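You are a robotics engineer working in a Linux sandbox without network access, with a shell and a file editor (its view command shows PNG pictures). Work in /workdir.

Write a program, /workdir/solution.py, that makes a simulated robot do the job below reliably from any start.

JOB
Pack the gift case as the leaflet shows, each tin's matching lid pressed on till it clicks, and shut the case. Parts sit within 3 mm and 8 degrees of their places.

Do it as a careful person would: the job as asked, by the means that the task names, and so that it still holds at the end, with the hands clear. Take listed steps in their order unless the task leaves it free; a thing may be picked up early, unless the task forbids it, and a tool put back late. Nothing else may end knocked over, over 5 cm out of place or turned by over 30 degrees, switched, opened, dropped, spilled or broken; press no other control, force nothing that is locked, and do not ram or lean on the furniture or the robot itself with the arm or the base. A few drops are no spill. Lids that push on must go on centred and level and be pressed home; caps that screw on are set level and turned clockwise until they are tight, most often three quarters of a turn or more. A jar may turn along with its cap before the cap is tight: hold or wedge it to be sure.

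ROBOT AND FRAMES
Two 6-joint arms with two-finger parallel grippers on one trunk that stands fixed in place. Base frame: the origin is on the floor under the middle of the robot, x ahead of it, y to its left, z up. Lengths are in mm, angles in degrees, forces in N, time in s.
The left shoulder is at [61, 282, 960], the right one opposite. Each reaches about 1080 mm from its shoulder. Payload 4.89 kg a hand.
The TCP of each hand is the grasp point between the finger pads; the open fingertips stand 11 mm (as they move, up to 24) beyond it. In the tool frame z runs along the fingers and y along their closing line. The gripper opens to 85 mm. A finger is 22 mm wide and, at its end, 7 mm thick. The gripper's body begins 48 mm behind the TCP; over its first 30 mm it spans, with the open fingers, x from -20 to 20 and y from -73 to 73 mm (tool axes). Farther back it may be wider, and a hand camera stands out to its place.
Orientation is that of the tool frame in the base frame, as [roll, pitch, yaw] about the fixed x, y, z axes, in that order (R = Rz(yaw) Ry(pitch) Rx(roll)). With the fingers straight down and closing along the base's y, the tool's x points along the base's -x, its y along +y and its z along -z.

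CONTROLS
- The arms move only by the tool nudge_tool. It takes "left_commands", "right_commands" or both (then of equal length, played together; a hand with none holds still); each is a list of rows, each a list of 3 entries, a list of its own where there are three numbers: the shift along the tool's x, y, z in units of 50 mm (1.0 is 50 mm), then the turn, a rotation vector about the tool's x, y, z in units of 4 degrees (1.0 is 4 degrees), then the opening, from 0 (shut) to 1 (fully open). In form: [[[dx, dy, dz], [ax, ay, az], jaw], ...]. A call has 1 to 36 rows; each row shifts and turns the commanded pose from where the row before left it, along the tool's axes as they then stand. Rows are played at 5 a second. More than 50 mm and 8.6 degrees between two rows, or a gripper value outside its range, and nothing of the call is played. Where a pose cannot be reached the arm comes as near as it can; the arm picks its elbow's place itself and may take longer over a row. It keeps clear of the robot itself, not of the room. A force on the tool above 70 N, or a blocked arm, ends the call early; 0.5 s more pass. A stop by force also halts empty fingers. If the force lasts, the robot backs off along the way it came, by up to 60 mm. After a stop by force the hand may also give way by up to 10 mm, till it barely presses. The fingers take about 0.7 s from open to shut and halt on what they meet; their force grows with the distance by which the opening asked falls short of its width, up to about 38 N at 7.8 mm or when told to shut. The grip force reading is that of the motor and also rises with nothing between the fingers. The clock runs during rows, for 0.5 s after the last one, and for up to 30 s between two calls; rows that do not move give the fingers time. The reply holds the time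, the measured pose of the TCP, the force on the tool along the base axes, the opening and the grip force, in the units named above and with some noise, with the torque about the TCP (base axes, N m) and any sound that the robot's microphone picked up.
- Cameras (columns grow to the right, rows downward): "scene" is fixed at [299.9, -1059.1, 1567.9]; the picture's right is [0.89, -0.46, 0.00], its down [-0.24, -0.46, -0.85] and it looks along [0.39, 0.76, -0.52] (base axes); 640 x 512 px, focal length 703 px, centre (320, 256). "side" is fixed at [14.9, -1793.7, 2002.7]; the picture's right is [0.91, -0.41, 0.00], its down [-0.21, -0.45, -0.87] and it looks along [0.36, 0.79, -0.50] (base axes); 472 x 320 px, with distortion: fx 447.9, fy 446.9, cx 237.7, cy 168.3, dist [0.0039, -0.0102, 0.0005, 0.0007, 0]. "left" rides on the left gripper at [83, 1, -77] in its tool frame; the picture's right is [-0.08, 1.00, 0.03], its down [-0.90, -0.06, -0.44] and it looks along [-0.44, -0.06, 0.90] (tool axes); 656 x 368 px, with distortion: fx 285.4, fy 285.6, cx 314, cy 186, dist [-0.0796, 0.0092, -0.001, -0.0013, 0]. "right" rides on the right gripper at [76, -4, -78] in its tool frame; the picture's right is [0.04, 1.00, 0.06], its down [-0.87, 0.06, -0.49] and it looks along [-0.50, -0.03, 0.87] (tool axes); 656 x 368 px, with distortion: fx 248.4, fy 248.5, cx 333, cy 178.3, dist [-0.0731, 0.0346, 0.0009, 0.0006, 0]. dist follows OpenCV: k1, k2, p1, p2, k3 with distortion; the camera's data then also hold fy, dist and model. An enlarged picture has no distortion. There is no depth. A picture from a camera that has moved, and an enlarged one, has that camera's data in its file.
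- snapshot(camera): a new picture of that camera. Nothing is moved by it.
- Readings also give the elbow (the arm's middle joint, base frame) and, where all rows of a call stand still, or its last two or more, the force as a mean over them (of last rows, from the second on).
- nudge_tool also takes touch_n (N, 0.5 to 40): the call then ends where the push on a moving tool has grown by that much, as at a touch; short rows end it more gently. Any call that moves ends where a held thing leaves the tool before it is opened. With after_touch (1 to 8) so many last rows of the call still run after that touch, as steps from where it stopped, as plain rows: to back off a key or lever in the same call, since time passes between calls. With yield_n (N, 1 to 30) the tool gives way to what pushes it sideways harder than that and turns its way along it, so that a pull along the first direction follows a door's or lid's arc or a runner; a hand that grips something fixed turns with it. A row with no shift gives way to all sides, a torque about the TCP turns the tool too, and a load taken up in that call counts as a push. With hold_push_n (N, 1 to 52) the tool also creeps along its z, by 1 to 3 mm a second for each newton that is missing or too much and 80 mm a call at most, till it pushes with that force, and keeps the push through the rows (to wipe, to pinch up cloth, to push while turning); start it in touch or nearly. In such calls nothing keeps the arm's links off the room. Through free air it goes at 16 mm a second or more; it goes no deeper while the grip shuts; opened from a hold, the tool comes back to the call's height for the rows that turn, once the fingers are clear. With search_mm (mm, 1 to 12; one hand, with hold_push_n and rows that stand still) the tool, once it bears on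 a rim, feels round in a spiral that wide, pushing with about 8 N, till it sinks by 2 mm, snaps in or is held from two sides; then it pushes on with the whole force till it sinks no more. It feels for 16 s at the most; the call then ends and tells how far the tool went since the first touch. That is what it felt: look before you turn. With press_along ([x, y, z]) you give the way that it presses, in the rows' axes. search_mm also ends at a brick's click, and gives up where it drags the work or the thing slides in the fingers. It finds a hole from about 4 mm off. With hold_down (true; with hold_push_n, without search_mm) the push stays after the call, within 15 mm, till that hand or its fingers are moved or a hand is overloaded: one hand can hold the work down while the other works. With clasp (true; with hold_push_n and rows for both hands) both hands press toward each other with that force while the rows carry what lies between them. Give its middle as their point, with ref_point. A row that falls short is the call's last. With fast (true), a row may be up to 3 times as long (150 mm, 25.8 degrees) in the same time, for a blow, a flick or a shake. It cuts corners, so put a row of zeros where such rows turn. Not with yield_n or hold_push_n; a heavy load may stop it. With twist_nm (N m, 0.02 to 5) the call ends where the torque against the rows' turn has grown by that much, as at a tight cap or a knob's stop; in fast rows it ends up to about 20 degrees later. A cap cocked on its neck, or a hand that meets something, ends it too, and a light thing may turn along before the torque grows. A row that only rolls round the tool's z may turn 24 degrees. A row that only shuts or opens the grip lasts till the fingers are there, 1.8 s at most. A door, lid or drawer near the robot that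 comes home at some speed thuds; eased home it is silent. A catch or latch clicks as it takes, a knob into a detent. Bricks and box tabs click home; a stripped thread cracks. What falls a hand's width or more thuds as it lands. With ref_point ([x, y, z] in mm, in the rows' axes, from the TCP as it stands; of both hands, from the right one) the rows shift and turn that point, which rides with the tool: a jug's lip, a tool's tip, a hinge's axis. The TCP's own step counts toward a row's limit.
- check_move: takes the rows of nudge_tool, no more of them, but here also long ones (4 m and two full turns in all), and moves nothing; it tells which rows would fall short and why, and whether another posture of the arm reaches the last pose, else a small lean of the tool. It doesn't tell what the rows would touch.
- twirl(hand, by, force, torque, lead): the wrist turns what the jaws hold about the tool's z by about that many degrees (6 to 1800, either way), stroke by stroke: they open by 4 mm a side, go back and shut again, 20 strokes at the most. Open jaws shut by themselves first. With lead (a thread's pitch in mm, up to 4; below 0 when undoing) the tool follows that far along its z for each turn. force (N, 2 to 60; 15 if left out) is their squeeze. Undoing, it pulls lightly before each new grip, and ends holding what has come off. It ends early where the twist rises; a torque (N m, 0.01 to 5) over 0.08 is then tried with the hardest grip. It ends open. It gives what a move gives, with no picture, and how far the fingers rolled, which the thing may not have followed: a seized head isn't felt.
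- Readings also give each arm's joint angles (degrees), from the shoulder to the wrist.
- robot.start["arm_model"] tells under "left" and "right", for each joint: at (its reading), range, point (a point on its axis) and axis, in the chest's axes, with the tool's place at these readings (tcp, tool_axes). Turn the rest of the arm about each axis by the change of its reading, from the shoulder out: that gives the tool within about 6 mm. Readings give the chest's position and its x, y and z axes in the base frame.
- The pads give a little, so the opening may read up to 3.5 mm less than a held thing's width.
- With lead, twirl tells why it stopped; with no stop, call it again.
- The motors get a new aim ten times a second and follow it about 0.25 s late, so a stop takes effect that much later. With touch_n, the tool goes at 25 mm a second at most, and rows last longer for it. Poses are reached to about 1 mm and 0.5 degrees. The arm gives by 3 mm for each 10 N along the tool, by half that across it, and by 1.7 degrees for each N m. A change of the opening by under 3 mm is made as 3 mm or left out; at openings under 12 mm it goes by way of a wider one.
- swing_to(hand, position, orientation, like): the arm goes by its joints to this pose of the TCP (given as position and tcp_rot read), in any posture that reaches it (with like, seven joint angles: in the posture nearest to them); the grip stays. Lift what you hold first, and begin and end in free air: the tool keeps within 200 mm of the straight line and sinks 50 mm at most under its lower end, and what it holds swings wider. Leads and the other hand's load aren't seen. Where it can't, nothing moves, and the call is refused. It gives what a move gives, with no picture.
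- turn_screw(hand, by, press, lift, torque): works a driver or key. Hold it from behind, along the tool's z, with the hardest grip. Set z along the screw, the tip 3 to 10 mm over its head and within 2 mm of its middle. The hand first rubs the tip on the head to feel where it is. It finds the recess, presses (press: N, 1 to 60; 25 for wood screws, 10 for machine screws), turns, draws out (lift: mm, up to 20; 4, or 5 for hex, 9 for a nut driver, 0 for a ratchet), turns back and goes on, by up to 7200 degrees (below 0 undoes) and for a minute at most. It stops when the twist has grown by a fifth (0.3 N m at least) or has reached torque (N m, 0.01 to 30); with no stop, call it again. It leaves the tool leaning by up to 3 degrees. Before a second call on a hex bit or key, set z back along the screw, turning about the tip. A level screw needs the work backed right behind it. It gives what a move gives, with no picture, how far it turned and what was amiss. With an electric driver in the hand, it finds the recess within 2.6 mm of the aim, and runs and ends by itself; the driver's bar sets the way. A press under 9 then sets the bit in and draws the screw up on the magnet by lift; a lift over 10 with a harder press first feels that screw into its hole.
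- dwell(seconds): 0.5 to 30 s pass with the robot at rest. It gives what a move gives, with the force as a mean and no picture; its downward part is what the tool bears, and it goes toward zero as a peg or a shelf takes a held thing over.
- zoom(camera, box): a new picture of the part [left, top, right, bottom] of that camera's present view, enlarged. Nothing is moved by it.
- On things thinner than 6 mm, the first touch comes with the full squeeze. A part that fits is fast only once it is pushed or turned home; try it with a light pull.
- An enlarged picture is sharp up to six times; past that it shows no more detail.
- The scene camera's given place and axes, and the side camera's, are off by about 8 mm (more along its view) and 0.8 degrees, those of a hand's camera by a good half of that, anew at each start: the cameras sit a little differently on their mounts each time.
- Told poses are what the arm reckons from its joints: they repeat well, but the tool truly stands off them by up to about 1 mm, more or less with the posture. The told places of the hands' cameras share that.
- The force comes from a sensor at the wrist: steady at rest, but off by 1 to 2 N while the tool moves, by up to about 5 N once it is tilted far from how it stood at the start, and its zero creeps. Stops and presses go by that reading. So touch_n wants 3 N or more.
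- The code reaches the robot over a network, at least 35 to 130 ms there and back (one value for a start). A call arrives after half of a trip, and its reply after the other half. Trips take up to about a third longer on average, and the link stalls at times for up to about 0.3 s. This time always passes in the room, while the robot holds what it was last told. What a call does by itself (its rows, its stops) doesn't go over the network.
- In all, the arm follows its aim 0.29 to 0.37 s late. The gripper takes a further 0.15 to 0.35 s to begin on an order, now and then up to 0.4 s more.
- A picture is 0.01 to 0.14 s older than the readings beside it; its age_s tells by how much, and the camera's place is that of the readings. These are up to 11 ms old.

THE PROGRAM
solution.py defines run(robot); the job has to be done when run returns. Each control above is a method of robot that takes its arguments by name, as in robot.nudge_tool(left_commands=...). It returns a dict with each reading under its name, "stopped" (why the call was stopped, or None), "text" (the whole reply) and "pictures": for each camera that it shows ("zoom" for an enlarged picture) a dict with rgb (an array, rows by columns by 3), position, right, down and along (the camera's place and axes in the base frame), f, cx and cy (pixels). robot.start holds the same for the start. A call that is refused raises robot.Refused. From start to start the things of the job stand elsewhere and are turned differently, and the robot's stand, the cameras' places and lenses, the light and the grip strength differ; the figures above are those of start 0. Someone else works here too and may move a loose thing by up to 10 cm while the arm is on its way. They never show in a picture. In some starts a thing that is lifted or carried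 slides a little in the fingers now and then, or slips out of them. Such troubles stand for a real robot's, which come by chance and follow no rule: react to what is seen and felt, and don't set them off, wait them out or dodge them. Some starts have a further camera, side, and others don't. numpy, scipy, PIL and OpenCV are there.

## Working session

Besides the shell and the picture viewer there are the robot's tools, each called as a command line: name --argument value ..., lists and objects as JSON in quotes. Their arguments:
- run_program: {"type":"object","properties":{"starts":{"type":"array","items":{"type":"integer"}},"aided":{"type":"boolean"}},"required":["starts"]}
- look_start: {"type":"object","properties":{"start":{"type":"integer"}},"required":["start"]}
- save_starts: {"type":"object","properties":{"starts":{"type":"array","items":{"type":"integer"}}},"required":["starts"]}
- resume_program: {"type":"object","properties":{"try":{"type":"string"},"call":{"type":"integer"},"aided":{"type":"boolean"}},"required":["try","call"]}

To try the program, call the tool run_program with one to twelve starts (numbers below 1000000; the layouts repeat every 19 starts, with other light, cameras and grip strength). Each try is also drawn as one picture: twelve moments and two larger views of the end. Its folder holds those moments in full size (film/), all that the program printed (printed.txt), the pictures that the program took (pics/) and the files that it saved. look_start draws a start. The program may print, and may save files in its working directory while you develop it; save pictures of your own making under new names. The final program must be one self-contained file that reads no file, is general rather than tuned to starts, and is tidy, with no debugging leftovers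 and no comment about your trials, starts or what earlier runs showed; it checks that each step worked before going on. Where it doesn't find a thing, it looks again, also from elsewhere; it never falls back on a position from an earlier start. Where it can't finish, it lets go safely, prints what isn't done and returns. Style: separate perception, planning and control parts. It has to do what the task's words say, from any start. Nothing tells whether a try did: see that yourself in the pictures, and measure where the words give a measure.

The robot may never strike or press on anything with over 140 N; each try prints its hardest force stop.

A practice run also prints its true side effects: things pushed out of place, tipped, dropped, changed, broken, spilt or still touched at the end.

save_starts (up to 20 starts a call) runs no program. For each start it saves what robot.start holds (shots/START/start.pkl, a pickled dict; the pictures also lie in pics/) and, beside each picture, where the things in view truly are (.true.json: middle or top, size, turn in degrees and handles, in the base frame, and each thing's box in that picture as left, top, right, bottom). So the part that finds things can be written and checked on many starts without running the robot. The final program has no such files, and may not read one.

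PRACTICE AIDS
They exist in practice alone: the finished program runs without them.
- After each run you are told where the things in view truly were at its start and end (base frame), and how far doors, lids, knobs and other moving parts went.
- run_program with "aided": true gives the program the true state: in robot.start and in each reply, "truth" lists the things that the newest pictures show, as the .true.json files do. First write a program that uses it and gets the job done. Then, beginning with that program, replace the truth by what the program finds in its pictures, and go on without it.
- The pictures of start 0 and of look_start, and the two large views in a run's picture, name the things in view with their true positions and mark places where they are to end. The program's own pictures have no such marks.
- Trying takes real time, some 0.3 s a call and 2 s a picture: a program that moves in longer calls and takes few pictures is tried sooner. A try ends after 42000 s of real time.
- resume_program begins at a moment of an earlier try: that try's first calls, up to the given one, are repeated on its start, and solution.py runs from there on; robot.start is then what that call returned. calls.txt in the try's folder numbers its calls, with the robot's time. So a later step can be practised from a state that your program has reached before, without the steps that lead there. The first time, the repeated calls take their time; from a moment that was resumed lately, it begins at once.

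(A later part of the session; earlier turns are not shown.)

```bash
cd /workdir && cat src/c_plan.py src/c_plan2.py src/c_plan3.py
```

```text
# =============================================================================
# Planning
# =============================================================================

FULL_OPENING = 85.0
LINK_RADIUS = 46.0


class ArmModel:
    """Reach and bulk of one arm, in the posture with the elbow up and the wrist down."""

    def __init__(self, model, chest, camera):
        points, axes = np.array(model["point"]) + chest, np.array(model["axis"])
        wrist = points[5] + axes[5] * ((points[6] - points[5]) @ axes[5])
        self.base = points[0]
        self.upper = np.linalg.norm(np.cross(points[3] - points[1], axes[1]))
        self.fore = np.linalg.norm(np.cross(points[4] - points[3], axes[1]))
        self.offset = (wrist - self.base) @ axes[1]
        self.link = np.linalg.norm(wrist - points[5])
        self.hand = np.linalg.norm(np.array(model["tcp"]) + chest - wrist)
        self.camera = camera

    def posture(self, poses):
        """For tool frames: whether they are in reach, the last joint's angle, and the joints' places."""
        along = poses[:, :3, 2]
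        wrist = poses[:, :3, 3] - self.hand * along
        spread = np.maximum(np.linalg.norm((wrist - self.base)[:, :2], axis=1), 150.0)
        heading = np.radians(heading_of(wrist - self.base)) - np.arcsin(self.offset / spread)
        ahead = np.stack([np.cos(heading), np.sin(heading), 0.0 * heading], -1)
        aside = np.cross(UP, ahead)
        link = unit(np.cross(along, aside))
        knuckle = wrist - self.link * link
        forearm_end = knuckle - self.offset * aside
        span = forearm_end - self.base
        stretch = np.linalg.norm(span, axis=1)
        foot = (stretch ** 2 + self.upper ** 2 - self.fore ** 2) / (2 * stretch)
        rise = np.sqrt(np.maximum(self.upper ** 2 - foot ** 2, 0.0))
        elbow = self.base + unit(span) * foot[:, None] + np.cross(unit(span), aside) * rise[:, None]
        roll = np.degrees(np.arctan2(-np.sum(poses[:, :3, 1] * link, 1), -np.sum(poses[:, :3, 0] * link, 1)))
        in_reach = ((stretch < self.upper + self.fore - 7.0) & (np.sum(span * ahead, 1) > 220.0)
                    & (np.abs(roll) < 166.0) & (np.abs(np.sum(along * aside, 1)) < 0.92)
                    & (np.abs(heading) < 1.4))
        return in_reach, roll, (elbow, forearm_end, knuckle, wrist)

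    def hand_balls(self, opening):
        """Balls (x, y, z, radius) in the tool frame that stand for the hand and its camera."""
        inner, tip = opening / 2, fingertip(opening)
        finger = [(x, inner + y, tip - z, 0.0) for x in (-11.0, 0.0, 11.0)
                  for y, z in ((0, 0), (7, 0), (13, 6), (0, 18), (13, 20), (14, 34))]
        finger += [(x, inner + 5, tip - 45, 8.0) for x in (-13.0, 13.0)]
        finger += [(0.0, inner + 18, tip - 46, 15.0), (0.0, 0.6 * inner + 37, tip - 67, 16.0),
                   (0.0, 0.22 * inner + 52, tip - 89, 16.0), (0.0, 20.0, -72.0, 24.0)]
        body = [(0.0, 0.0, -108.0, 43.0), (0.0, 0.0, -138.0, 44.0), (55.0, 0.0, -105.0, 14.0),
                (-44.0, 0.0, -82.0, 22.0), (-44.0, 0.0, -105.0, 22.0),
                (*carry(self.camera, [0.0, 0.0, -16.0]), 25.0)]
        body += [(0.0, 0.0, -z, LINK_RADIUS) for z in (170.0, 200.0, 230.0, 260.0)]
        return np.vstack([finger, np.array(finger) * [1, -1, 1, 1], body])

    def clearance(self, poses, balls, solids):
        """The least gap between arm and solids for each tool frame; -inf where out of reach."""
        in_reach, _, joints = self.posture(poses)
        gaps = np.full(len(poses), -np.inf)
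        links = [np.linspace(a[in_reach], b[in_reach], count, axis=1)
                 for a, b, count in zip(joints, joints[1:], (12, 5, 4))]
        centres = np.concatenate([carry(poses[in_reach], balls[:, :3])] + links, axis=1)
        radii = np.full(centres.shape[1], LINK_RADIUS)
        radii[:len(balls)] = balls[:, 3]
        gaps[in_reach] = np.min([(solid.distance(centres) - radii).min(1) for solid in solids], axis=0)
        return gaps

    def sweep(self, start, end, step, turn):
        """Tool frames from start to end, turning the way round that the wrist allows."""
        ends = np.array([start, end])
        yaw, tilt, slope = tool_angles(ends)
        roll = self.posture(ends)[1]
        state = np.column_stack([ends[:, :3, 3], roll + wrap(yaw - roll), tilt, slope])
        change = state[1] - state[0]
        count = int(max(np.linalg.norm(change[:3]) / step, np.linalg.norm(change[3:]) / turn)) + 1
        states = np.linspace(state[0], state[1], count + 1)[1:]
        return frame(states[:, :3], tool_rotation(*states[:, 3:].T))


def route(model, start, goal, balls, solids, via=None):
    """Waypoints from start to goal on which the arm keeps clear of the solids, or None."""
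    ends = np.array([start, goal])
    end_gaps = np.nan_to_num(model.clearance(ends, balls, solids), neginf=0.0)

    def are_clear(poses):
        away = np.linalg.norm(poses[:, None, :3, 3] - ends[:, :3, 3], axis=2)
        margins = np.minimum((end_gaps - 2.0 + 0.1 * away).min(1), ROUTE_MARGIN)
        return model.clearance(poses, balls, solids) >= margins

    def is_free(a, b):
        return are_clear(model.sweep(a, b, 15.0, 5.0)).all()

    def length(waypoints):
        places = np.array([start, *waypoints])[:, :3, 3]
        return np.linalg.norm(np.diff(places, axis=0), axis=1).sum() + 2.0 * places[:, 2].max()

    if via is not None:
        return [via, goal] if is_free(start, via) and is_free(via, goal) else None
    if is_free(start, goal):
        return [goal]
    random = np.random.default_rng(0)
    direct = np.array([start, *model.sweep(start, goal, 30.0, 10.0)])
    for spread in (60.0, 130.0, 220.0, 330.0):
        shifts = random.uniform([-1.2, -1.0, 0.0], [0.8, 1.0, 1.0], (80, 3)) * spread
        vias = shifted(random.choice(direct, 80), shifts)
        vias = vias[are_clear(vias)]
        outward = [via for via in vias if is_free(start, via)]
        inward = [via for via in vias if is_free(via, goal)]
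        ways = [[a, goal] if np.array_equal(a, b) else [a, b, goal] for a in outward for b in inward]
        for way in sorted(ways, key=length)[:80]:
            if len(way) == 2 or is_free(way[0], way[1]):
                return way
    return None


# How far the fingertips reach down a part's side.
GRIP_DEPTH = {"tin": 19.0, "lid": 10.4, "infuser": 17.0, "timer": 21.0, "scoop": 7.6}
RELEASE_GAP = 3.0
CARRY_GAP = 11.0
DRAG = 50.0
PAD_HALF_WIDTH = 11.0
# Ways to draw a part out where it cannot rise straight, as run over rise in the case's axes.
RETREATS = [(0.0, 0.7, 0.0), (0.7, 0.0, 0.0), (-0.7, 0.0, 0.0), (0.0, -0.7, 0.0), (0.0, 1.8, 0.0)]


@dataclass
class Access:
    """A tool frame at a part, the shift from there up into free air, and the opening on that way."""
    cost: float
    tool: np.ndarray
    way: np.ndarray
    opening: float

    @property
    def hover(self):
        return shifted(self.tool, self.way)


@dataclass
class Transfer:
    """How an arm takes a part, with the tool's frame in the part's as the hold, and where it sets it down."""
    cost: float
    side: str
    pick: Access
    hold: np.ndarray
    target: np.ndarray = None


def cheapest(plans):
    return min((plan for plan in plans if plan), key=lambda plan: plan.cost, default=None)


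def alike(part, pose, step=10.0):
    """The frames in which the part looks as it does in this one."""
    return pose @ frame([0, 0, 0], turned("z", np.arange(0.0, 360.0, step if part.is_round else 180.0)[:, None]))


def part_balls(part, hold, radius=0.0):
    """Balls round a held part, in the tool frame."""
    rims = [ring(part.size[0] / 2, z, count=12) if part.is_round else rectangle(part.size, z, spacing=30.0)
            for z in (-part.size[2] / 2, part.size[2] / 2)]
    return np.pad(carry(np.linalg.inv(hold), np.concatenate(rims)[:, 0]), ((0, 0), (0, 1)), constant_values=radius)


def tip_at(point, rotation, opening, cornering):
    """The tool frame with its fingertips' lowest part at the point: their edge, or in a tilt their corner."""
    rise = rotation[..., 2, 0]
    across = -PAD_HALF_WIDTH * np.clip(rise * cornering, -1.0, 1.0)
    anchor = rotation[..., 0] * across[..., None] + rotation[..., 2] * fingertip(opening)
    anchor[..., 2] = rotation[..., 2, 2] * fingertip(opening) - PAD_HALF_WIDTH * np.abs(rise)
    return frame(point - anchor, rotation)


def holds(part):
    """Ways to hold a part by its upper end, best first: costs and tool frames in the part's frame."""
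    depths = [(1.0, 1.5, 0.0), (1.0, 0.0, 25.0), (0.6, 1.5, 40.0)]
    found = []
    for tilt, (depth, cornering, cost), along in itertools.product(
            range(-60, 51, 5), depths, [0] if part.is_round else [0, -25, 25]):
        point = np.array([along, 0.0, part.size[2] / 2 - depth * GRIP_DEPTH[part.kind] * part.scale])
        found.append((cost + abs(tilt) + abs(along), tip_at(point, tool_rotation(0.0, tilt), part.size[1], cornering)))
    return sorted(found, key=lambda hold: hold[0])


def access(model, bench, part, poses, hold, gap=RELEASE_GAP, retreats=()):
    """The best way for the hand to and from a part in one of the poses, or None."""
    opening = part.size[1] + 2 * gap
    opened = model.hand_balls(opening)
    hand = np.unique(np.vstack([opened, model.hand_balls(part.size[1])]), axis=0)
    laden = np.vstack([hand, part_balls(part, hold, -4.0)])
    tools = poses @ hold
    for solids in (bench.floors(), bench.uprights()):
        tools = tools[model.clearance(tools, hand, solids) > 0.8]
    for lean in [np.zeros(3), *retreats] if len(tools) else []:
        way = (UP + lean) * bench.lift(part, poses[0])
        path = np.concatenate([shifted(tools, way * share) for share in (0.0, 0.12, 0.3, 0.5, 0.75, 1.0)])

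        def room(balls, solids):
            return model.clearance(path, balls, solids).reshape(-1, len(tools)).min(0)

        to_parts, to_uprights = room(laden, bench.others(part)), room(laden, bench.uprights())
        costs = (5.0 * np.maximum(9.0 - to_parts, 0.0) + 2.0 * np.maximum(18.0 - to_uprights, 0.0)
                 + 0.03 * np.abs(model.posture(tools)[1]) + 300.0 * np.abs(tools[:, 2, 1])
                 + 20.0 * np.linalg.norm(lean) + 4.0 * (8.0 - gap))
        costs[(to_parts < 1.0) | (to_uprights < 3.0)] = np.inf
        if lean.any():
            costs[(room(opened, [part.solid()]) < 2.0) | (room(hand, bench.floors()) < 0.8)] = np.inf
        if np.isfinite(costs.min()):
            return Access(costs.min(), tools[np.argmin(costs)], way, opening)
    return None


def takings(models, bench, part, by_foot=False):
    """The ways to take a part where it lies, best hold first. The scoop rights itself between sloping fingers."""
    slopes = [[0.0]] if part.is_round else [[0.0], [-7.0], [7.0], [-14.0], [14.0], [-20.0], [20.0]]
    poses = (alike(part, part.pose)[:, None] @ frame([0, 0, 0], turned("x", slopes))).reshape(-1, 4, 4)
    retreats = RETREATS @ bench.case.pose[:3, :3].T
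    for cost, hold in holds(part):
        hold = OVERTURN @ hold if by_foot else hold
        for side, model in models.items():
            pick = cheapest(access(model, bench, part, poses, hold, gap, retreats) for gap in (8.0, 3.5))
            if pick:
                yield Transfer(cost, side, pick, hold)


def plan_transfer(models, bench, part, ways, targets):
    """The best of the ways to take a part for bringing it to one of the targets, or None."""
    chosen = None
    for taking in ways:
        if chosen and taking.cost > chosen.cost - 30.0:
            break
        place = access(models[taking.side], bench, part, targets, taking.hold)
        if place:
            chosen = cheapest([chosen, replace(taking, cost=taking.cost + taking.pick.cost + place.cost,
                                               target=place.tool @ np.linalg.inv(taking.hold))])
    return chosen


def free_spots(bench, part):
    """Roomy spots on the bench, those first that both arms reach with ease."""
    spots = lattice((400.0, 800.0, 0.0), 20.0) + [np.mean(WORK_SPACE[0]), 0.0, bench.case.table + 10.0]
    spots = spots[[cv2.pointPolygonTest(bench.extent, spot[:2].tolist(), True) > 15.0 for spot in spots]]
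    solids = [bench.case.body(), *bench.uprights(), *bench.others(part)]
    room = np.min([solid.distance(spots + UP * rise) for rise in (0.0, 100.0, 200.0) for solid in solids], axis=0)
    room -= part.size[0] / 2
    costs = np.hypot(spots[:, 0] - 700.0, spots[:, 1]) + 5.0 * np.maximum(70.0 - room, 0.0)
    costs[room < 20.0] = np.inf
    for _ in range(12):
        if np.isfinite(costs.min()):
            spot = spots[np.argmin(costs)]
            costs[np.linalg.norm(spots - spot, axis=1) < 70.0] = np.inf
            yield spot[:2]


def resting(bench, part, spot, rotation=np.eye(3)):
    """The poses of a part that rests so on the bench, at all headings."""
    turns = turned("z", np.arange(0.0, 360.0, 15.0)[:, None]) @ rotation
    return frame([*spot, bench.case.table + part.half_height(rotation)], turns)


def plan_packing(models, bench, part):
    """The transfer that takes a part to its seat in one hold, or None."""
    return plan_transfer(models, bench, part, takings(models, bench, part), alike(part, bench.case.seat(part)))


def plan_relay(models, bench, part):
    """A transfer to a better spot on the bench, or None: upright if that can be, else after a first quarter turn."""
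    upward = part.pose[2, 2]
    quarter_turns = turned("y", [[90.0], [-90.0]])
    for upright in [True] * bool(upward > -0.3) + [False] * bool(upward < 0.9):
        ways = takings(models, bench, part, by_foot=not upright and upward < 0.0)
        for spot in free_spots(bench, part):
            ways, unused = itertools.tee(ways)
            standing = resting(bench, part, spot)
            lying = np.concatenate([resting(bench, part, spot, turn) for turn in quarter_turns])
            first = plan_transfer(models, bench, part, unused, standing if upright else lying)
            if first:
                then, moved = supposing(bench, part, first.target)
                targets = alike(part, bench.case.seat(part)) if upright else standing
                if plan_transfer(models, then, moved, takings(models, then, moved), targets):
                    return first
    return None


def plan_rest(model, bench, part, hold, spot):
    """How a held part is set down at a spot, upright if the hold allows, or None."""
    for lean in (0.0, 90.0, -90.0, 180.0) if part.is_round else (0.0, 180.0):
        place = access(model, bench, part, resting(bench, part, spot, turned("y", lean)), hold)
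        if place:
            return place
    return None


def supposing(bench, part, pose):
    """The bench and the part as they would be with the part in that pose."""
    moved = replace(part, pose=pose)
    return replace(bench, parts=[moved if other is part else other for other in bench.parts]), moved


def tool_choices(least_tilt, most_tilt):
    yaw, tilt = (grid.ravel() for grid in np.meshgrid(np.arange(-180.0, 180.0, 10.0),
                                                      np.arange(least_tilt, most_tilt + 1.0, 5.0)))
    return yaw, tilt, tool_rotation(yaw, tilt)


def plan_look(model, bench, point, distance, swing, balls):
    """A tool frame that shows the point from a distance, turned by about swing from the arm's line, or None."""
    yaw, tilt, rotations = tool_choices(-30.0, 35.0)
    tools = frame(point - rotations @ carry(model.camera, [0.0, -0.1 * distance, distance]), rotations)
    eyes = (tools @ model.camera)[:, :3, 3]
    hidden = np.mean([bench.case.cover().hides(eyes, point + shift) for shift in lattice((25, 25, 0), 25.0)], axis=0)
    costs = np.abs(wrap(yaw - swing - heading_of(point - model.base))) + 2.0 * np.abs(tilt + 5.0) + 150.0 * hidden
    costs[model.clearance(tools, balls, [slab(bench.skyline), *bench.uprights()]) < 25.0] = np.inf
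    return tools[np.argmin(costs)] if np.isfinite(costs.min()) else None


@dataclass
class Stroke:
    """Tool frames for empty fingers: one in free air, the one where they set to work, and their way on from there."""
    cost: float
    side: str
    tools: np.ndarray


def plan_touch(models, bench, point, shifts, solids, present):
    """A stroke of shut fingertips through the point plus each shift, as upright as they can be, or None."""
    yaw, tilt, rotations = tool_choices(-45.0, 50.0)
    yaw, tilt = np.concatenate([yaw, yaw]), np.concatenate([tilt, 1.3 * tilt])
    rotations = np.concatenate([rotations, tool_rotation(yaw[:len(rotations)], 0.0, tilt[:len(rotations)])])
    tools = shifted(tip_at(point, rotations, 0.0, 12.0), np.array(shifts)[:, None])
    strokes = []
    for side, model in models.items():
        room = np.min([model.clearance(frames, model.hand_balls(0.0), solids) for frames in tools], axis=0)
        costs = (np.abs(tilt) + 0.1 * np.abs(wrap(yaw - tool_angles(present[side])[0]))
                 + 0.02 * apart(present[side], tools[0, 0]) + 2.0 * np.maximum(15.0 - room, 0.0))
        costs[(room < 2.0) | ~model.posture(shifted(tools[1], -20.0 * UP))[0]] = np.inf
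        strokes += [Stroke(costs.min(), side, tools[:, np.argmin(costs)])] * bool(np.isfinite(costs.min()))
    return cheapest(strokes)


def plan_drag(models, bench, part, present):
    """A stroke on a flat part's top that draws it out from under the open cover, or None."""
    def awkwardness(direction):
        end = part.pose[:3, 3] + DRAG * direction
        room = min(solid.distance(end) for solid in [bench.sheet, *bench.others(part)]) - part.size[0] / 2
        inside = cv2.pointPolygonTest(bench.extent, end[:2].tolist(), True)
        return 3.0 * max(25.0 - room, 0.0) + 2.0 * max(-inside, 0.0) - 60.0 * direction @ bench.case.pose[:3, 1]

    direction = min(turned("z", np.arange(-60.0, 61.0, 15.0)[:, None]) @ bench.case.pose[:3, 1], key=awkwardness)
    point = part.pose[:3, 3] + UP * part.half_height(part.pose) + 0.25 * part.size[1] * direction * part.is_round
    shifts = [UP * bench.lift(part, part.pose) + DRAG * direction, np.zeros(3), DRAG * direction]
    return plan_touch(models, bench, point, shifts, [*bench.floors(), *bench.uprights(), *bench.others(part)], present)


def plan_shutting(models, bench):
    """A stroke of open fingers astride the cover's upper edge that leads it nearly down, or None."""
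    case = bench.case
    hinges = np.array([case.hinge(angle) for angle in np.arange(case.cover_angle + 4.5, 13.0, -3.0)])
    strokes = []
    for across, askew, facing, tilt, slope in itertools.product(
            (0.0, -45.0, 45.0, -80.0, 80.0), (0, -15, 15), (1, -1), range(-40, 41, 10), range(-24, 25, 8)):
        rotation = tool_rotation(heading_of(facing * case.pose[:3, 0]) + askew, tilt, slope)
        pad = [0.0, facing * FULL_OPENING / 2, fingertip(FULL_OPENING) - 18.0]
        edge = carry(hinges, np.array([across, -CASE_SIZE[1], COVER_DEPTH]) * case.scale)
        tools = frame(np.vstack([edge[0] - 50.0 * rotation[:, 2], edge]) - rotation @ pad, rotation)
        strokes += [Stroke(0.2 * abs(across) + abs(askew) + 0.5 * abs(tilt) + abs(slope), side, tools)
                    for side, model in models.items() if model.posture(tools)[0].all()]
    return next((stroke for stroke in sorted(strokes, key=lambda stroke: stroke.cost)
                 if leads_by_fingers(models[stroke.side], bench, stroke.tools)), None)


def leads_by_fingers(model, bench, tools):
    """Whether the hand comes in clear of the cover and then meets it with nothing but the fingers."""
    hand, pushed = model.hand_balls(FULL_OPENING), replace(bench.case)
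    if (model.clearance(tools, hand, [bench.sheet, slab(bench.skyline)]).min() < 8.0
            or model.clearance(model.sweep(tools[0], tools[1], 8.0, 5.0), hand, [pushed.cover()]).min() < 6.0):
        return False
    for tool in tools[:, None]:
        for _ in range(12):
            pushed.cover_angle -= 0.5 * (model.clearance(tool, hand, [pushed.cover()])[0] < 0.0)
        if model.clearance(tool, hand[hand[:, 2] < fingertip(FULL_OPENING) - 50.0], [pushed.cover()])[0] < 6.0:
            return False
    return True


def lowered(model, bench, part, balls, poses):
    """The tool frames of a carry, each as low as what lies under and beside the hand and its load allows."""
    drops = np.arange(0.0, 120.0, 4.0)
    tried = shifted(poses[:, None], -drops[:, None] * UP).reshape(-1, 4, 4)
    room = model.clearance(tried, balls, [*bench.floors(), *bench.uprights(), *bench.others(part, True)])
    free = np.cumprod(room.reshape(len(poses), -1) > CARRY_GAP, axis=1).sum(1)
    drop = np.pad(drops[np.maximum(free - 1, 0)], 1, mode="edge")
    return shifted(poses, -np.min([drop[:-2], drop[1:-1], drop[2:]], axis=0)[:, None] * UP)


def plan_carry(model, bench, part, balls, start, hover, goal):
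    """Tool frames on which a load goes out toward hover and on to the goal, or None.

    It goes round other parts rather than over them, and no higher than it must.
    """
    ways = [route(model, hover, goal, balls, bench.surroundings())]
    middle = model.sweep(hover, goal, 10.0, 3.0)
    middle, aside = middle[len(middle) // 2], unit(np.cross(goal[:3, 3] - hover[:3, 3], UP))
    for offset in (-40.0, 40.0, -90.0, 90.0, -150.0, 150.0) if apart(hover, goal) > 100.0 else ():
        via = shifted(middle, aside * offset)
        if cv2.pointPolygonTest(bench.extent, via[:2, 3].tolist(), True) > 20.0:
            ways.append(route(model, hover, goal, balls, bench.surroundings(), via))
    chosen, least = None, np.inf
    for way in filter(None, ways):
        corners = [start, hover, *way]
        poses = np.concatenate([model.sweep(a, b, 14.0, 6.0) for a, b in zip(corners, corners[1:])])
        poses = lowered(model, bench, part, balls, poses)
        steps = np.linalg.norm(np.diff(poses[:, :3, 3], axis=0), axis=1)
        cost = steps @ (poses[1:, 2, 3] - bench.case.table - 0.6 * part.size[2])
        if cost < least:
            chosen, least = poses, cost
    return chosen
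```

```bash
cd /workdir && cat src/d_control.py && cat exp/rd.py
```

```text
# =============================================================================
# Control
# =============================================================================

TOUCH_FORCE = 6.0
FULL_SQUEEZE = 8.5


class Trouble(Exception):
    """A step did not work out."""


class Arm:
    """One arm with its hand and its camera.

    While it has a load, hold is the tool's frame in the load's. While it is
    down among the things, way_out is the pose in free air that it came from.
    """

    def __init__(self, robot, side):
        self.robot, self.side, self.reading = robot, side, robot.start
        self.jaw = min(1.0, self.opening / FULL_OPENING)
        self.sounds = ""
        self.load = self.hold = self.way_out = None
        self.camera = HandCamera(robot.start["pictures"][side], self.pose)
        self.model = ArmModel(robot.start["arm_model"][side], np.array(robot.start["chest position"]), self.camera.told)

    @property
    def pose(self):
        return frame(self.reading[self.side + "_position"], turned("xyz", self.reading[self.side + "_tcp_rot"]))

    @property
    def opening(self):
        return self.reading[self.side + "_opening"]

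    def balls(self):
        hand = self.model.hand_balls(self.opening)
        return np.vstack([hand, part_balls(self.load, self.hold)]) if self.load else hand

    def picture(self):
        return self.robot.snapshot(camera=self.side)["pictures"][self.side]

    def look(self):
        return self.camera.view(self.picture(), self.opening)

    def play(self, poses, **options):
        """Go through the tool frames, one a row. Returns why the move was stopped, or None."""
        rows = []
        for before, after in zip([self.pose, *poses], poses):
            step = np.linalg.inv(before) @ after
            turn = Rotation.from_matrix(step[:3, :3]).as_rotvec(degrees=True)
            rows.append([(step[:3, 3] / 50.0).tolist(), (turn / 4.0).tolist(), self.jaw])
        for first in range(0, len(rows), 36):
            self.reading = self.robot.nudge_tool(**{self.side + "_commands": rows[first:first + 36]}, **options)
            self.sounds += str(self.reading.get("heard", ""))
            stopped = self.reading["stopped"]
            if self.load and ("left the tool" in str(stopped) or not self.grips(self.load)):
                self.load.pose, self.load = self.pose @ np.linalg.inv(self.hold), None
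                raise Trouble("it slipped out of the fingers")
            if stopped:
                return stopped
        return None

    def move(self, *waypoints):
        """Go along straight lines through the waypoints, with a soft start and end."""
        step = 25.0 if self.load else 40.0
        poses = [self.pose]
        for waypoint in waypoints:
            poses += list(self.model.sweep(poses[-1], waypoint, step, 6.0))
        poses[-1:] = self.model.sweep(poses[-2], poses[-1], step / 2, 3.0)
        poses[1:2] = self.model.sweep(poses[0], poses[1], step / 2, 3.0)
        if self.play(poses[1:] + poses[-1:]) or self.settle(poses[-1], 2.5) > 8.0:
            raise Trouble("the arm did not get where it was to go")

    def settle(self, pose, tolerance):
        """Make up for what the arm is off a pose, less the half millimetre that sticking joints overshoot."""
        for _ in range(3):
            miss = self.pose[:3, 3] - pose[:3, 3]
            aim = shifted(pose, 0.5 * miss / max(np.linalg.norm(miss), 1.0))
            if np.linalg.norm(miss) < tolerance or self.play([*self.model.sweep(self.pose, aim, 15.0, 3.0), aim]):
                break
        return apart(self.pose, pose)

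    def feel(self, pose, step=5.0):
        """Go slowly toward a pose. Returns whether something was met on the way."""
        self.way_out = self.pose if self.way_out is None else self.way_out
        return bool(self.play([*self.model.sweep(self.pose, pose, step, 1.5), pose], touch_n=TOUCH_FORCE))

    def insert(self, pose, depth):
        """Lower the load to a pose, lined up before the last depth of the way. Returns whether it rests there."""
        entry = shifted(pose, UP * (depth + 3.0))
        met = self.feel(entry)
        if not met:
            self.settle(entry, 0.45)
            met = self.feel(shifted(pose, -8.0 * UP), 2.5)
        return met and abs(self.pose[2, 3] - pose[2, 3]) < 4.5

    def back_out(self, way=None):
        """Go back into free air, by the shift if one is given."""
        if way is not None:
            self.way_out = shifted(self.pose, way)
        if self.way_out is not None:
            self.move(self.way_out)
        self.way_out = None

    def push_down(self, force):
        self.play([self.pose] * 4, hold_push_n=force, press_along=(-self.pose[2, :3]).tolist())

    def set_opening(self, width):
        if abs(width - self.jaw * FULL_OPENING) > 0.5:
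            self.jaw = float(np.clip(width / FULL_OPENING, 0.0, 1.0))
            self.play([self.pose] * 2)

    def grips(self, part):
        return -5.0 < self.opening - part.size[1] < 2.5

    def grip(self, part, hold):
        opened = self.opening
        self.set_opening(part.size[1] - FULL_SQUEEZE)
        if not self.grips(part):
            self.set_opening(opened)
            raise Trouble("the fingers did not get hold of it")
        self.load, self.hold = part, hold

    def release(self):
        part, self.load = self.load, None
        part.pose = self.pose @ np.linalg.inv(self.hold)
        self.set_opening(part.size[1] + 2 * RELEASE_GAP)


"""replay pictures of a logged run"""
from dev import *
import pickle
class Run:
    def __init__(s,name):
        s.d=glob.glob('/workdir/runs/'+name)[0]; s.ev=pickle.load(open(s.d+'/ev.pkl','rb'))
        s.fs=sorted([f for f in glob.glob(s.d+'/pics/*.png') if '/000_' not in f],key=lambda f:int(f.split('/')[-1].split('_')[0]))
    def get(s,n):
        e=pickle.loads(s.ev[n-1]); pic=data.picture(s.fs[n-1]); cam=HandCamera(pic,e['tool']); cam.told=e['told']; cam.mount[:]=e['mount']; cam.foam[:]=e['foam']
        e['view']=cam.view(pic,e['opening']); e['pic']=pic; b=e['bench']
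        if b:
            e['bench']=Bench(Case(**b['case']),Solid(**b['sheet']),[Part(**p) for p in b['parts']],b['extent']); e['P']={str(p):p for p in e['bench'].parts}
        return e
    def lines(s): return open(s.d+'/log.txt').read().split('\n')
def show(ims,cols):
    ims=list(ims); h=max(i.shape[0] for i in ims); w=max(i.shape[1] for i in ims)
    ims=[np.pad(i,((0,h-i.shape[0]),(0,w-i.shape[1]),(0,0))) for i in ims]
    while len(ims)%cols: ims.append(ims[0]*0)
    cv2.imwrite('/workdir/view/m.png',np.vstack([np.hstack(ims[j:j+cols]) for j in range(0,len(ims),cols)]))
if __name__=='__main__':
    r=Run(sys.argv[1]); print(len(r.ev),len(r.fs)); ims=[]
    for n in map(int,sys.argv[3:]):
        im=cv2.imread(r.fs[n-1]); cv2.putText(im,str(n),(5,20),0,.7,(255,0,255),2); ims.append(im)
    show(ims,int(sys.argv[2]))
```

View /workdir/start0/pics/000_scene.png

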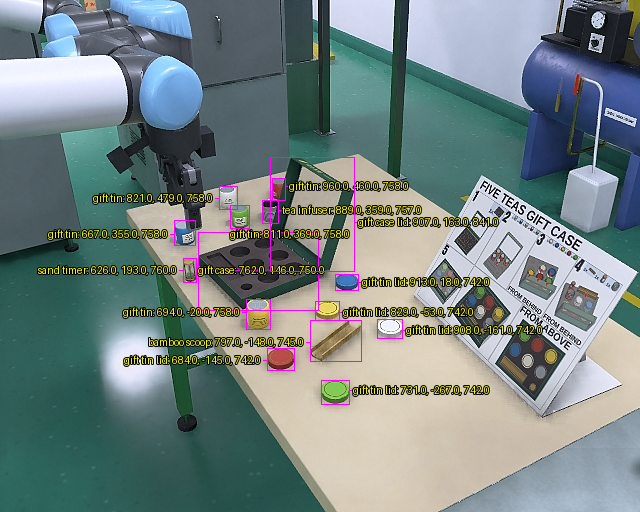

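```bash
cd /workdir && ls runs | tail -20 && ls runs/013_start9 && cat exp/lg && exp/lg 013_start9 . 70 all | cut -c1-170
```

```text
009_start13
009_start2
009_start3
009_start5
009_start6
009_start7
009_start8
009_start9
010_start14
010_start15
010_start16
010_start17
010_start18
011_start9
012_start12
012_start2
012_start3
012_start9
013_start12
013_start9
calls.txt
ev.pkl
film
film.png
log.txt
pics
printed.txt
solution.py
#!/bin/bash
# lg RUN FROM N [all]: N lines of a run's log from the first match
f=$(ls -d /workdir/runs/$1)/log.txt
if [ -n "$4" ]; then sed -n "/$2/,\$p" $f | head -$3 | cut -c1-125 | sed 's/stopped in row/stop/; s/  */ /g'; else grep -v '^[0-9/]*     ' $f | sed -n "/$2/,\$p" | head -$3 | cut -c1-135| sed 's/  */ /g'; fi
1/0 l 3 [ 580.8 331.1 1079.9] F [ 0.4 -0.1 -0.6] w 85.10 
2/0 r 3 [ 596.9 -207.6 1080.4] F [ 0.1 0.4 -0.6] w 85.10 
3/0 r 11 [ 449.7 -480.2 1079.9] F [ 0.4 0.2 -0.3] w 85.10 
4/0 l 7 [ 539.5 450.2 1079.7] F [ 0.6 0. -0.2] w 85.10 
6/1 l 10 [ 790.5 449.5 1080.4] F [0. 0.2 0. ] w 85.10 
8/2 l 11 [ 791.3 150.3 1080. ] F [0.4 0.2 0.1] w 85.10 
10/3 l 10 [ 540.3 149.5 1080.1] F [0.5 0.2 0. ] w 85.10 
12/4 l 12 [ 449.3 480. 1080.2] F [ 0.5 -0.2 0. ] w 85.10 
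13/4 r 6 [ 540.2 -449.4 1079.9] F [0.3 0.1 0.1] w 85.10 
15/5 r 10 [ 789.3 -449.9 1080.2] F [-0.4 0.2 0.2] w 85.10 
17/6 r 11 [ 790.5 -149.7 1080.2] F [ 0.1 -0.4 0. ] w 85.10 
19/7 r 10 [ 539.9 -150.2 1079.8] F [0.5 0.6 0.6] w 85.10 
20/8 calibrate 0.84 [833.2 53.2 756.7] 0.95
20/8 cover 110.00
20/8 leaflet 0.97
20/8 search_bench blue tin 0.62 [974.8 222.2 752. ] [0. 0. 1.]
20/8 search_bench yellow tin 0.64 [726.2 255.8 752. ] [0. 0. 1.]
20/8 search_bench red tin 0.62 [720.1 351.2 751.9] [0. 0. 1.]
20/8 search_bench green tin 0.58 [791.7 319.1 751.9] [0. 0. 1.]
20/8 search_bench blue lid 0.83 [ 619.5 -397.7 735.9] [ 0. 0. -1.]
20/8 search_bench yellow lid 0.67 [ 736.3 -260.9 735.8] [ 0. 0. -1.]
20/8 search_bench red lid 0.77 [ 914.6 -161.4 736. ] [0. 0. 1.]
20/8 search_bench green lid 0.71 [ 651.1 -132.8 735.8] [ 0. 0. -1.]
20/8 search_bench wooden scoop 0.48 [ 913.4 -263.5 738.7] [0. 0. 1.]
20/8 search_bench wooden timer 0.55 [913.9 313.9 753.6] [0. 0. 1.]
20/8 search_bench steel infuser 0.54 [949.2 421.4 751. ] [0. 0. 1.]
20/8 search_bench white tin 0.65 [872.1 254.2 752. ] [ 0. 0. -1.]
20/8 search_bench white lid 0.71 [ 754.1 -360.4 735.7] [ 0. 0. -1.]
20/8 TAKE white tin left [872.1 254.2 752. ] [ 0. -0. 0.] way [ 0. 0. 60.1] to [840.8 52.6 757.6] cost 20
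21/8 l 2 [ 449.4 480. 1080.2] F [ 0.1 0. -0.2] w 60.50 
22/8 r 12 [ 449.7 -479.8 1079.2] F [0.2 0.1 0.3] w 85.10 
23/8 l 17 [872.1 252.4 839. ] F [ 0. 0. -0.1] w 60.50 
24/9 seen check_part white tin 0.57 [-0.3 0.6 -0.1] [0. 0. 0.1]
25/9 l 2 [872.3 255.2 838.4] F [-0.1 -0.4 0. ] w 60.50 
26/9 l 14 touch=6.0 [872.4 255. 777. ] F [ 0. -0.1 0.3] w 60.50 
27/10 seen check_part white tin 0.59 [ 0.3 -0. -0. ] [ 0. 0. -0.]
28/10 l 2 [872.2 254.9 777.2] F [ 0.2 -0.2 0.3] w 43.20 
29/10 l 6 [872.6 254.6 837.1] F [-0.1 0.2 -1. ] w 43.20 
30/10 l 12 [840.6 52.7 837.2] F [ 0. 0.3 -0.5] w 43.20 
31/11 hold white tin 0.55 [ 0.1 -0. 0.2] [ 0. 0.6 -0. ]
31/11 case 0.91 [ 0.2 0.1 -0.4] -0.02
32/11 l 8 touch=6.0 [840.4 53. 806.2] F [0.3 0.2 0.1] w 43.20 
33/11 l 2 [840.6 52.1 806.1] F [0.4 0.4 0.1] w 43.20 
34/11 l 2 [841.5 52.9 806.1] F [ 0. -0.1 -0.3] w 43.20 
35/11 l 2 [841. 53.1 806.6] F [ 0.5 0. -0.2] w 43.20 
36/11 l 14 touch=6.0 [840.9 53.2 782.8] F [-0.1 -0.3 1.3] w 43.20 stop 13 (left hand): the force on t 
37/11 l 2 [840.9 53.2 782.8] F [0.1 0. 0.4] w 50.00 
38/11 l 5 [841.4 52.8 837.5] F [ 0.2 0.1 -0.4] w 50.00 
39/12 seen check_part white tin 0.41 [ 0.4 -0. 0. ] [0. 0. 0.]
39/12 TAKE blue tin left [974.8 222.2 752. ] [-0. 5. 0.] way [-41.7 3.1 59.8] to [836.3 -9.7 757.3] cost 40
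40/12 l 2 [841.4 52.8 837.3] F [ 0. 0.1 -0.5] w 59.90 
41/12 l 8 [932.3 226. 837.8] F [-0.2 -0.2 -0.2] w 59.90 
42/13 seen check_part blue tin 0.64 [ 0.2 0.2 -0.1] [ 0. 0. -0.]
43/13 l 16 touch=6.0 [974.4 222.8 778.4] F [-0.1 -0.2 0. ] w 59.90 
44/14 seen check_part blue tin 0.69 [ 0.2 0. -0.1] [ 0. 0. -0.]
45/14 l 2 [974.4 222.8 778.7] F [-0.1 -0.2 0.3] w 43.60 
46/14 l 6 [932.5 225. 838.1] F [ 0.1 -0.2 -0.4] w 43.60 
47/14 l 14 [837.1 -8.2 837.5] F [ 0. 0.3 -0.8] w 43.60 
48/15 hold blue tin 0.65 [-0.4 -0.1 0.5] [-0. 0.2 0. ]
48/15 case 0.87 [-0.2 -0.3 -0. ] -0.00
49/15 l 7 touch=6.0 [835.5 -9.7 807.5] F [-0.3 0.2 -0.1] w 43.60 
50/15 l 2 [835. -8.8 808.5] F [-0.2 0.1 -0.3] w 43.60 
51/15 l 2 [835.4 -8.4 808.1] F [-0.3 0.1 -0.6] w 43.60 
52/15 l 14 touch=6.0 [835.5 -9.3 784.6] F [ 0.1 -0.5 0.2] w 43.60 stop 13 (left hand): the force on t 
53/15 l 2 [835.5 -9.3 784.6] F [-0.1 -0.2 0.1] w 50.00 
54/15 l 5 [835.9 -9.3 838. ] F [-0.1 -0.2 -0.4] w 50.00 
55/16 seen check_part blue tin 0.62 [-0. 0.3 0.1] [-0. -0. 0.]
55/16 TAKE yellow tin left [726.2 255.8 752. ] [-10. 5. 0.] way [ 0. 0. 59.7] to [782.9 119.5 757.2] cost 30
56/16 l 2 [835.9 -9.3 837.9] F [-0.1 -0.1 -0.2] w 59.90 
57/16 l 12 [724.7 256.3 839.1] F [ 0. -0.4 -0.4] w 59.90 
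```

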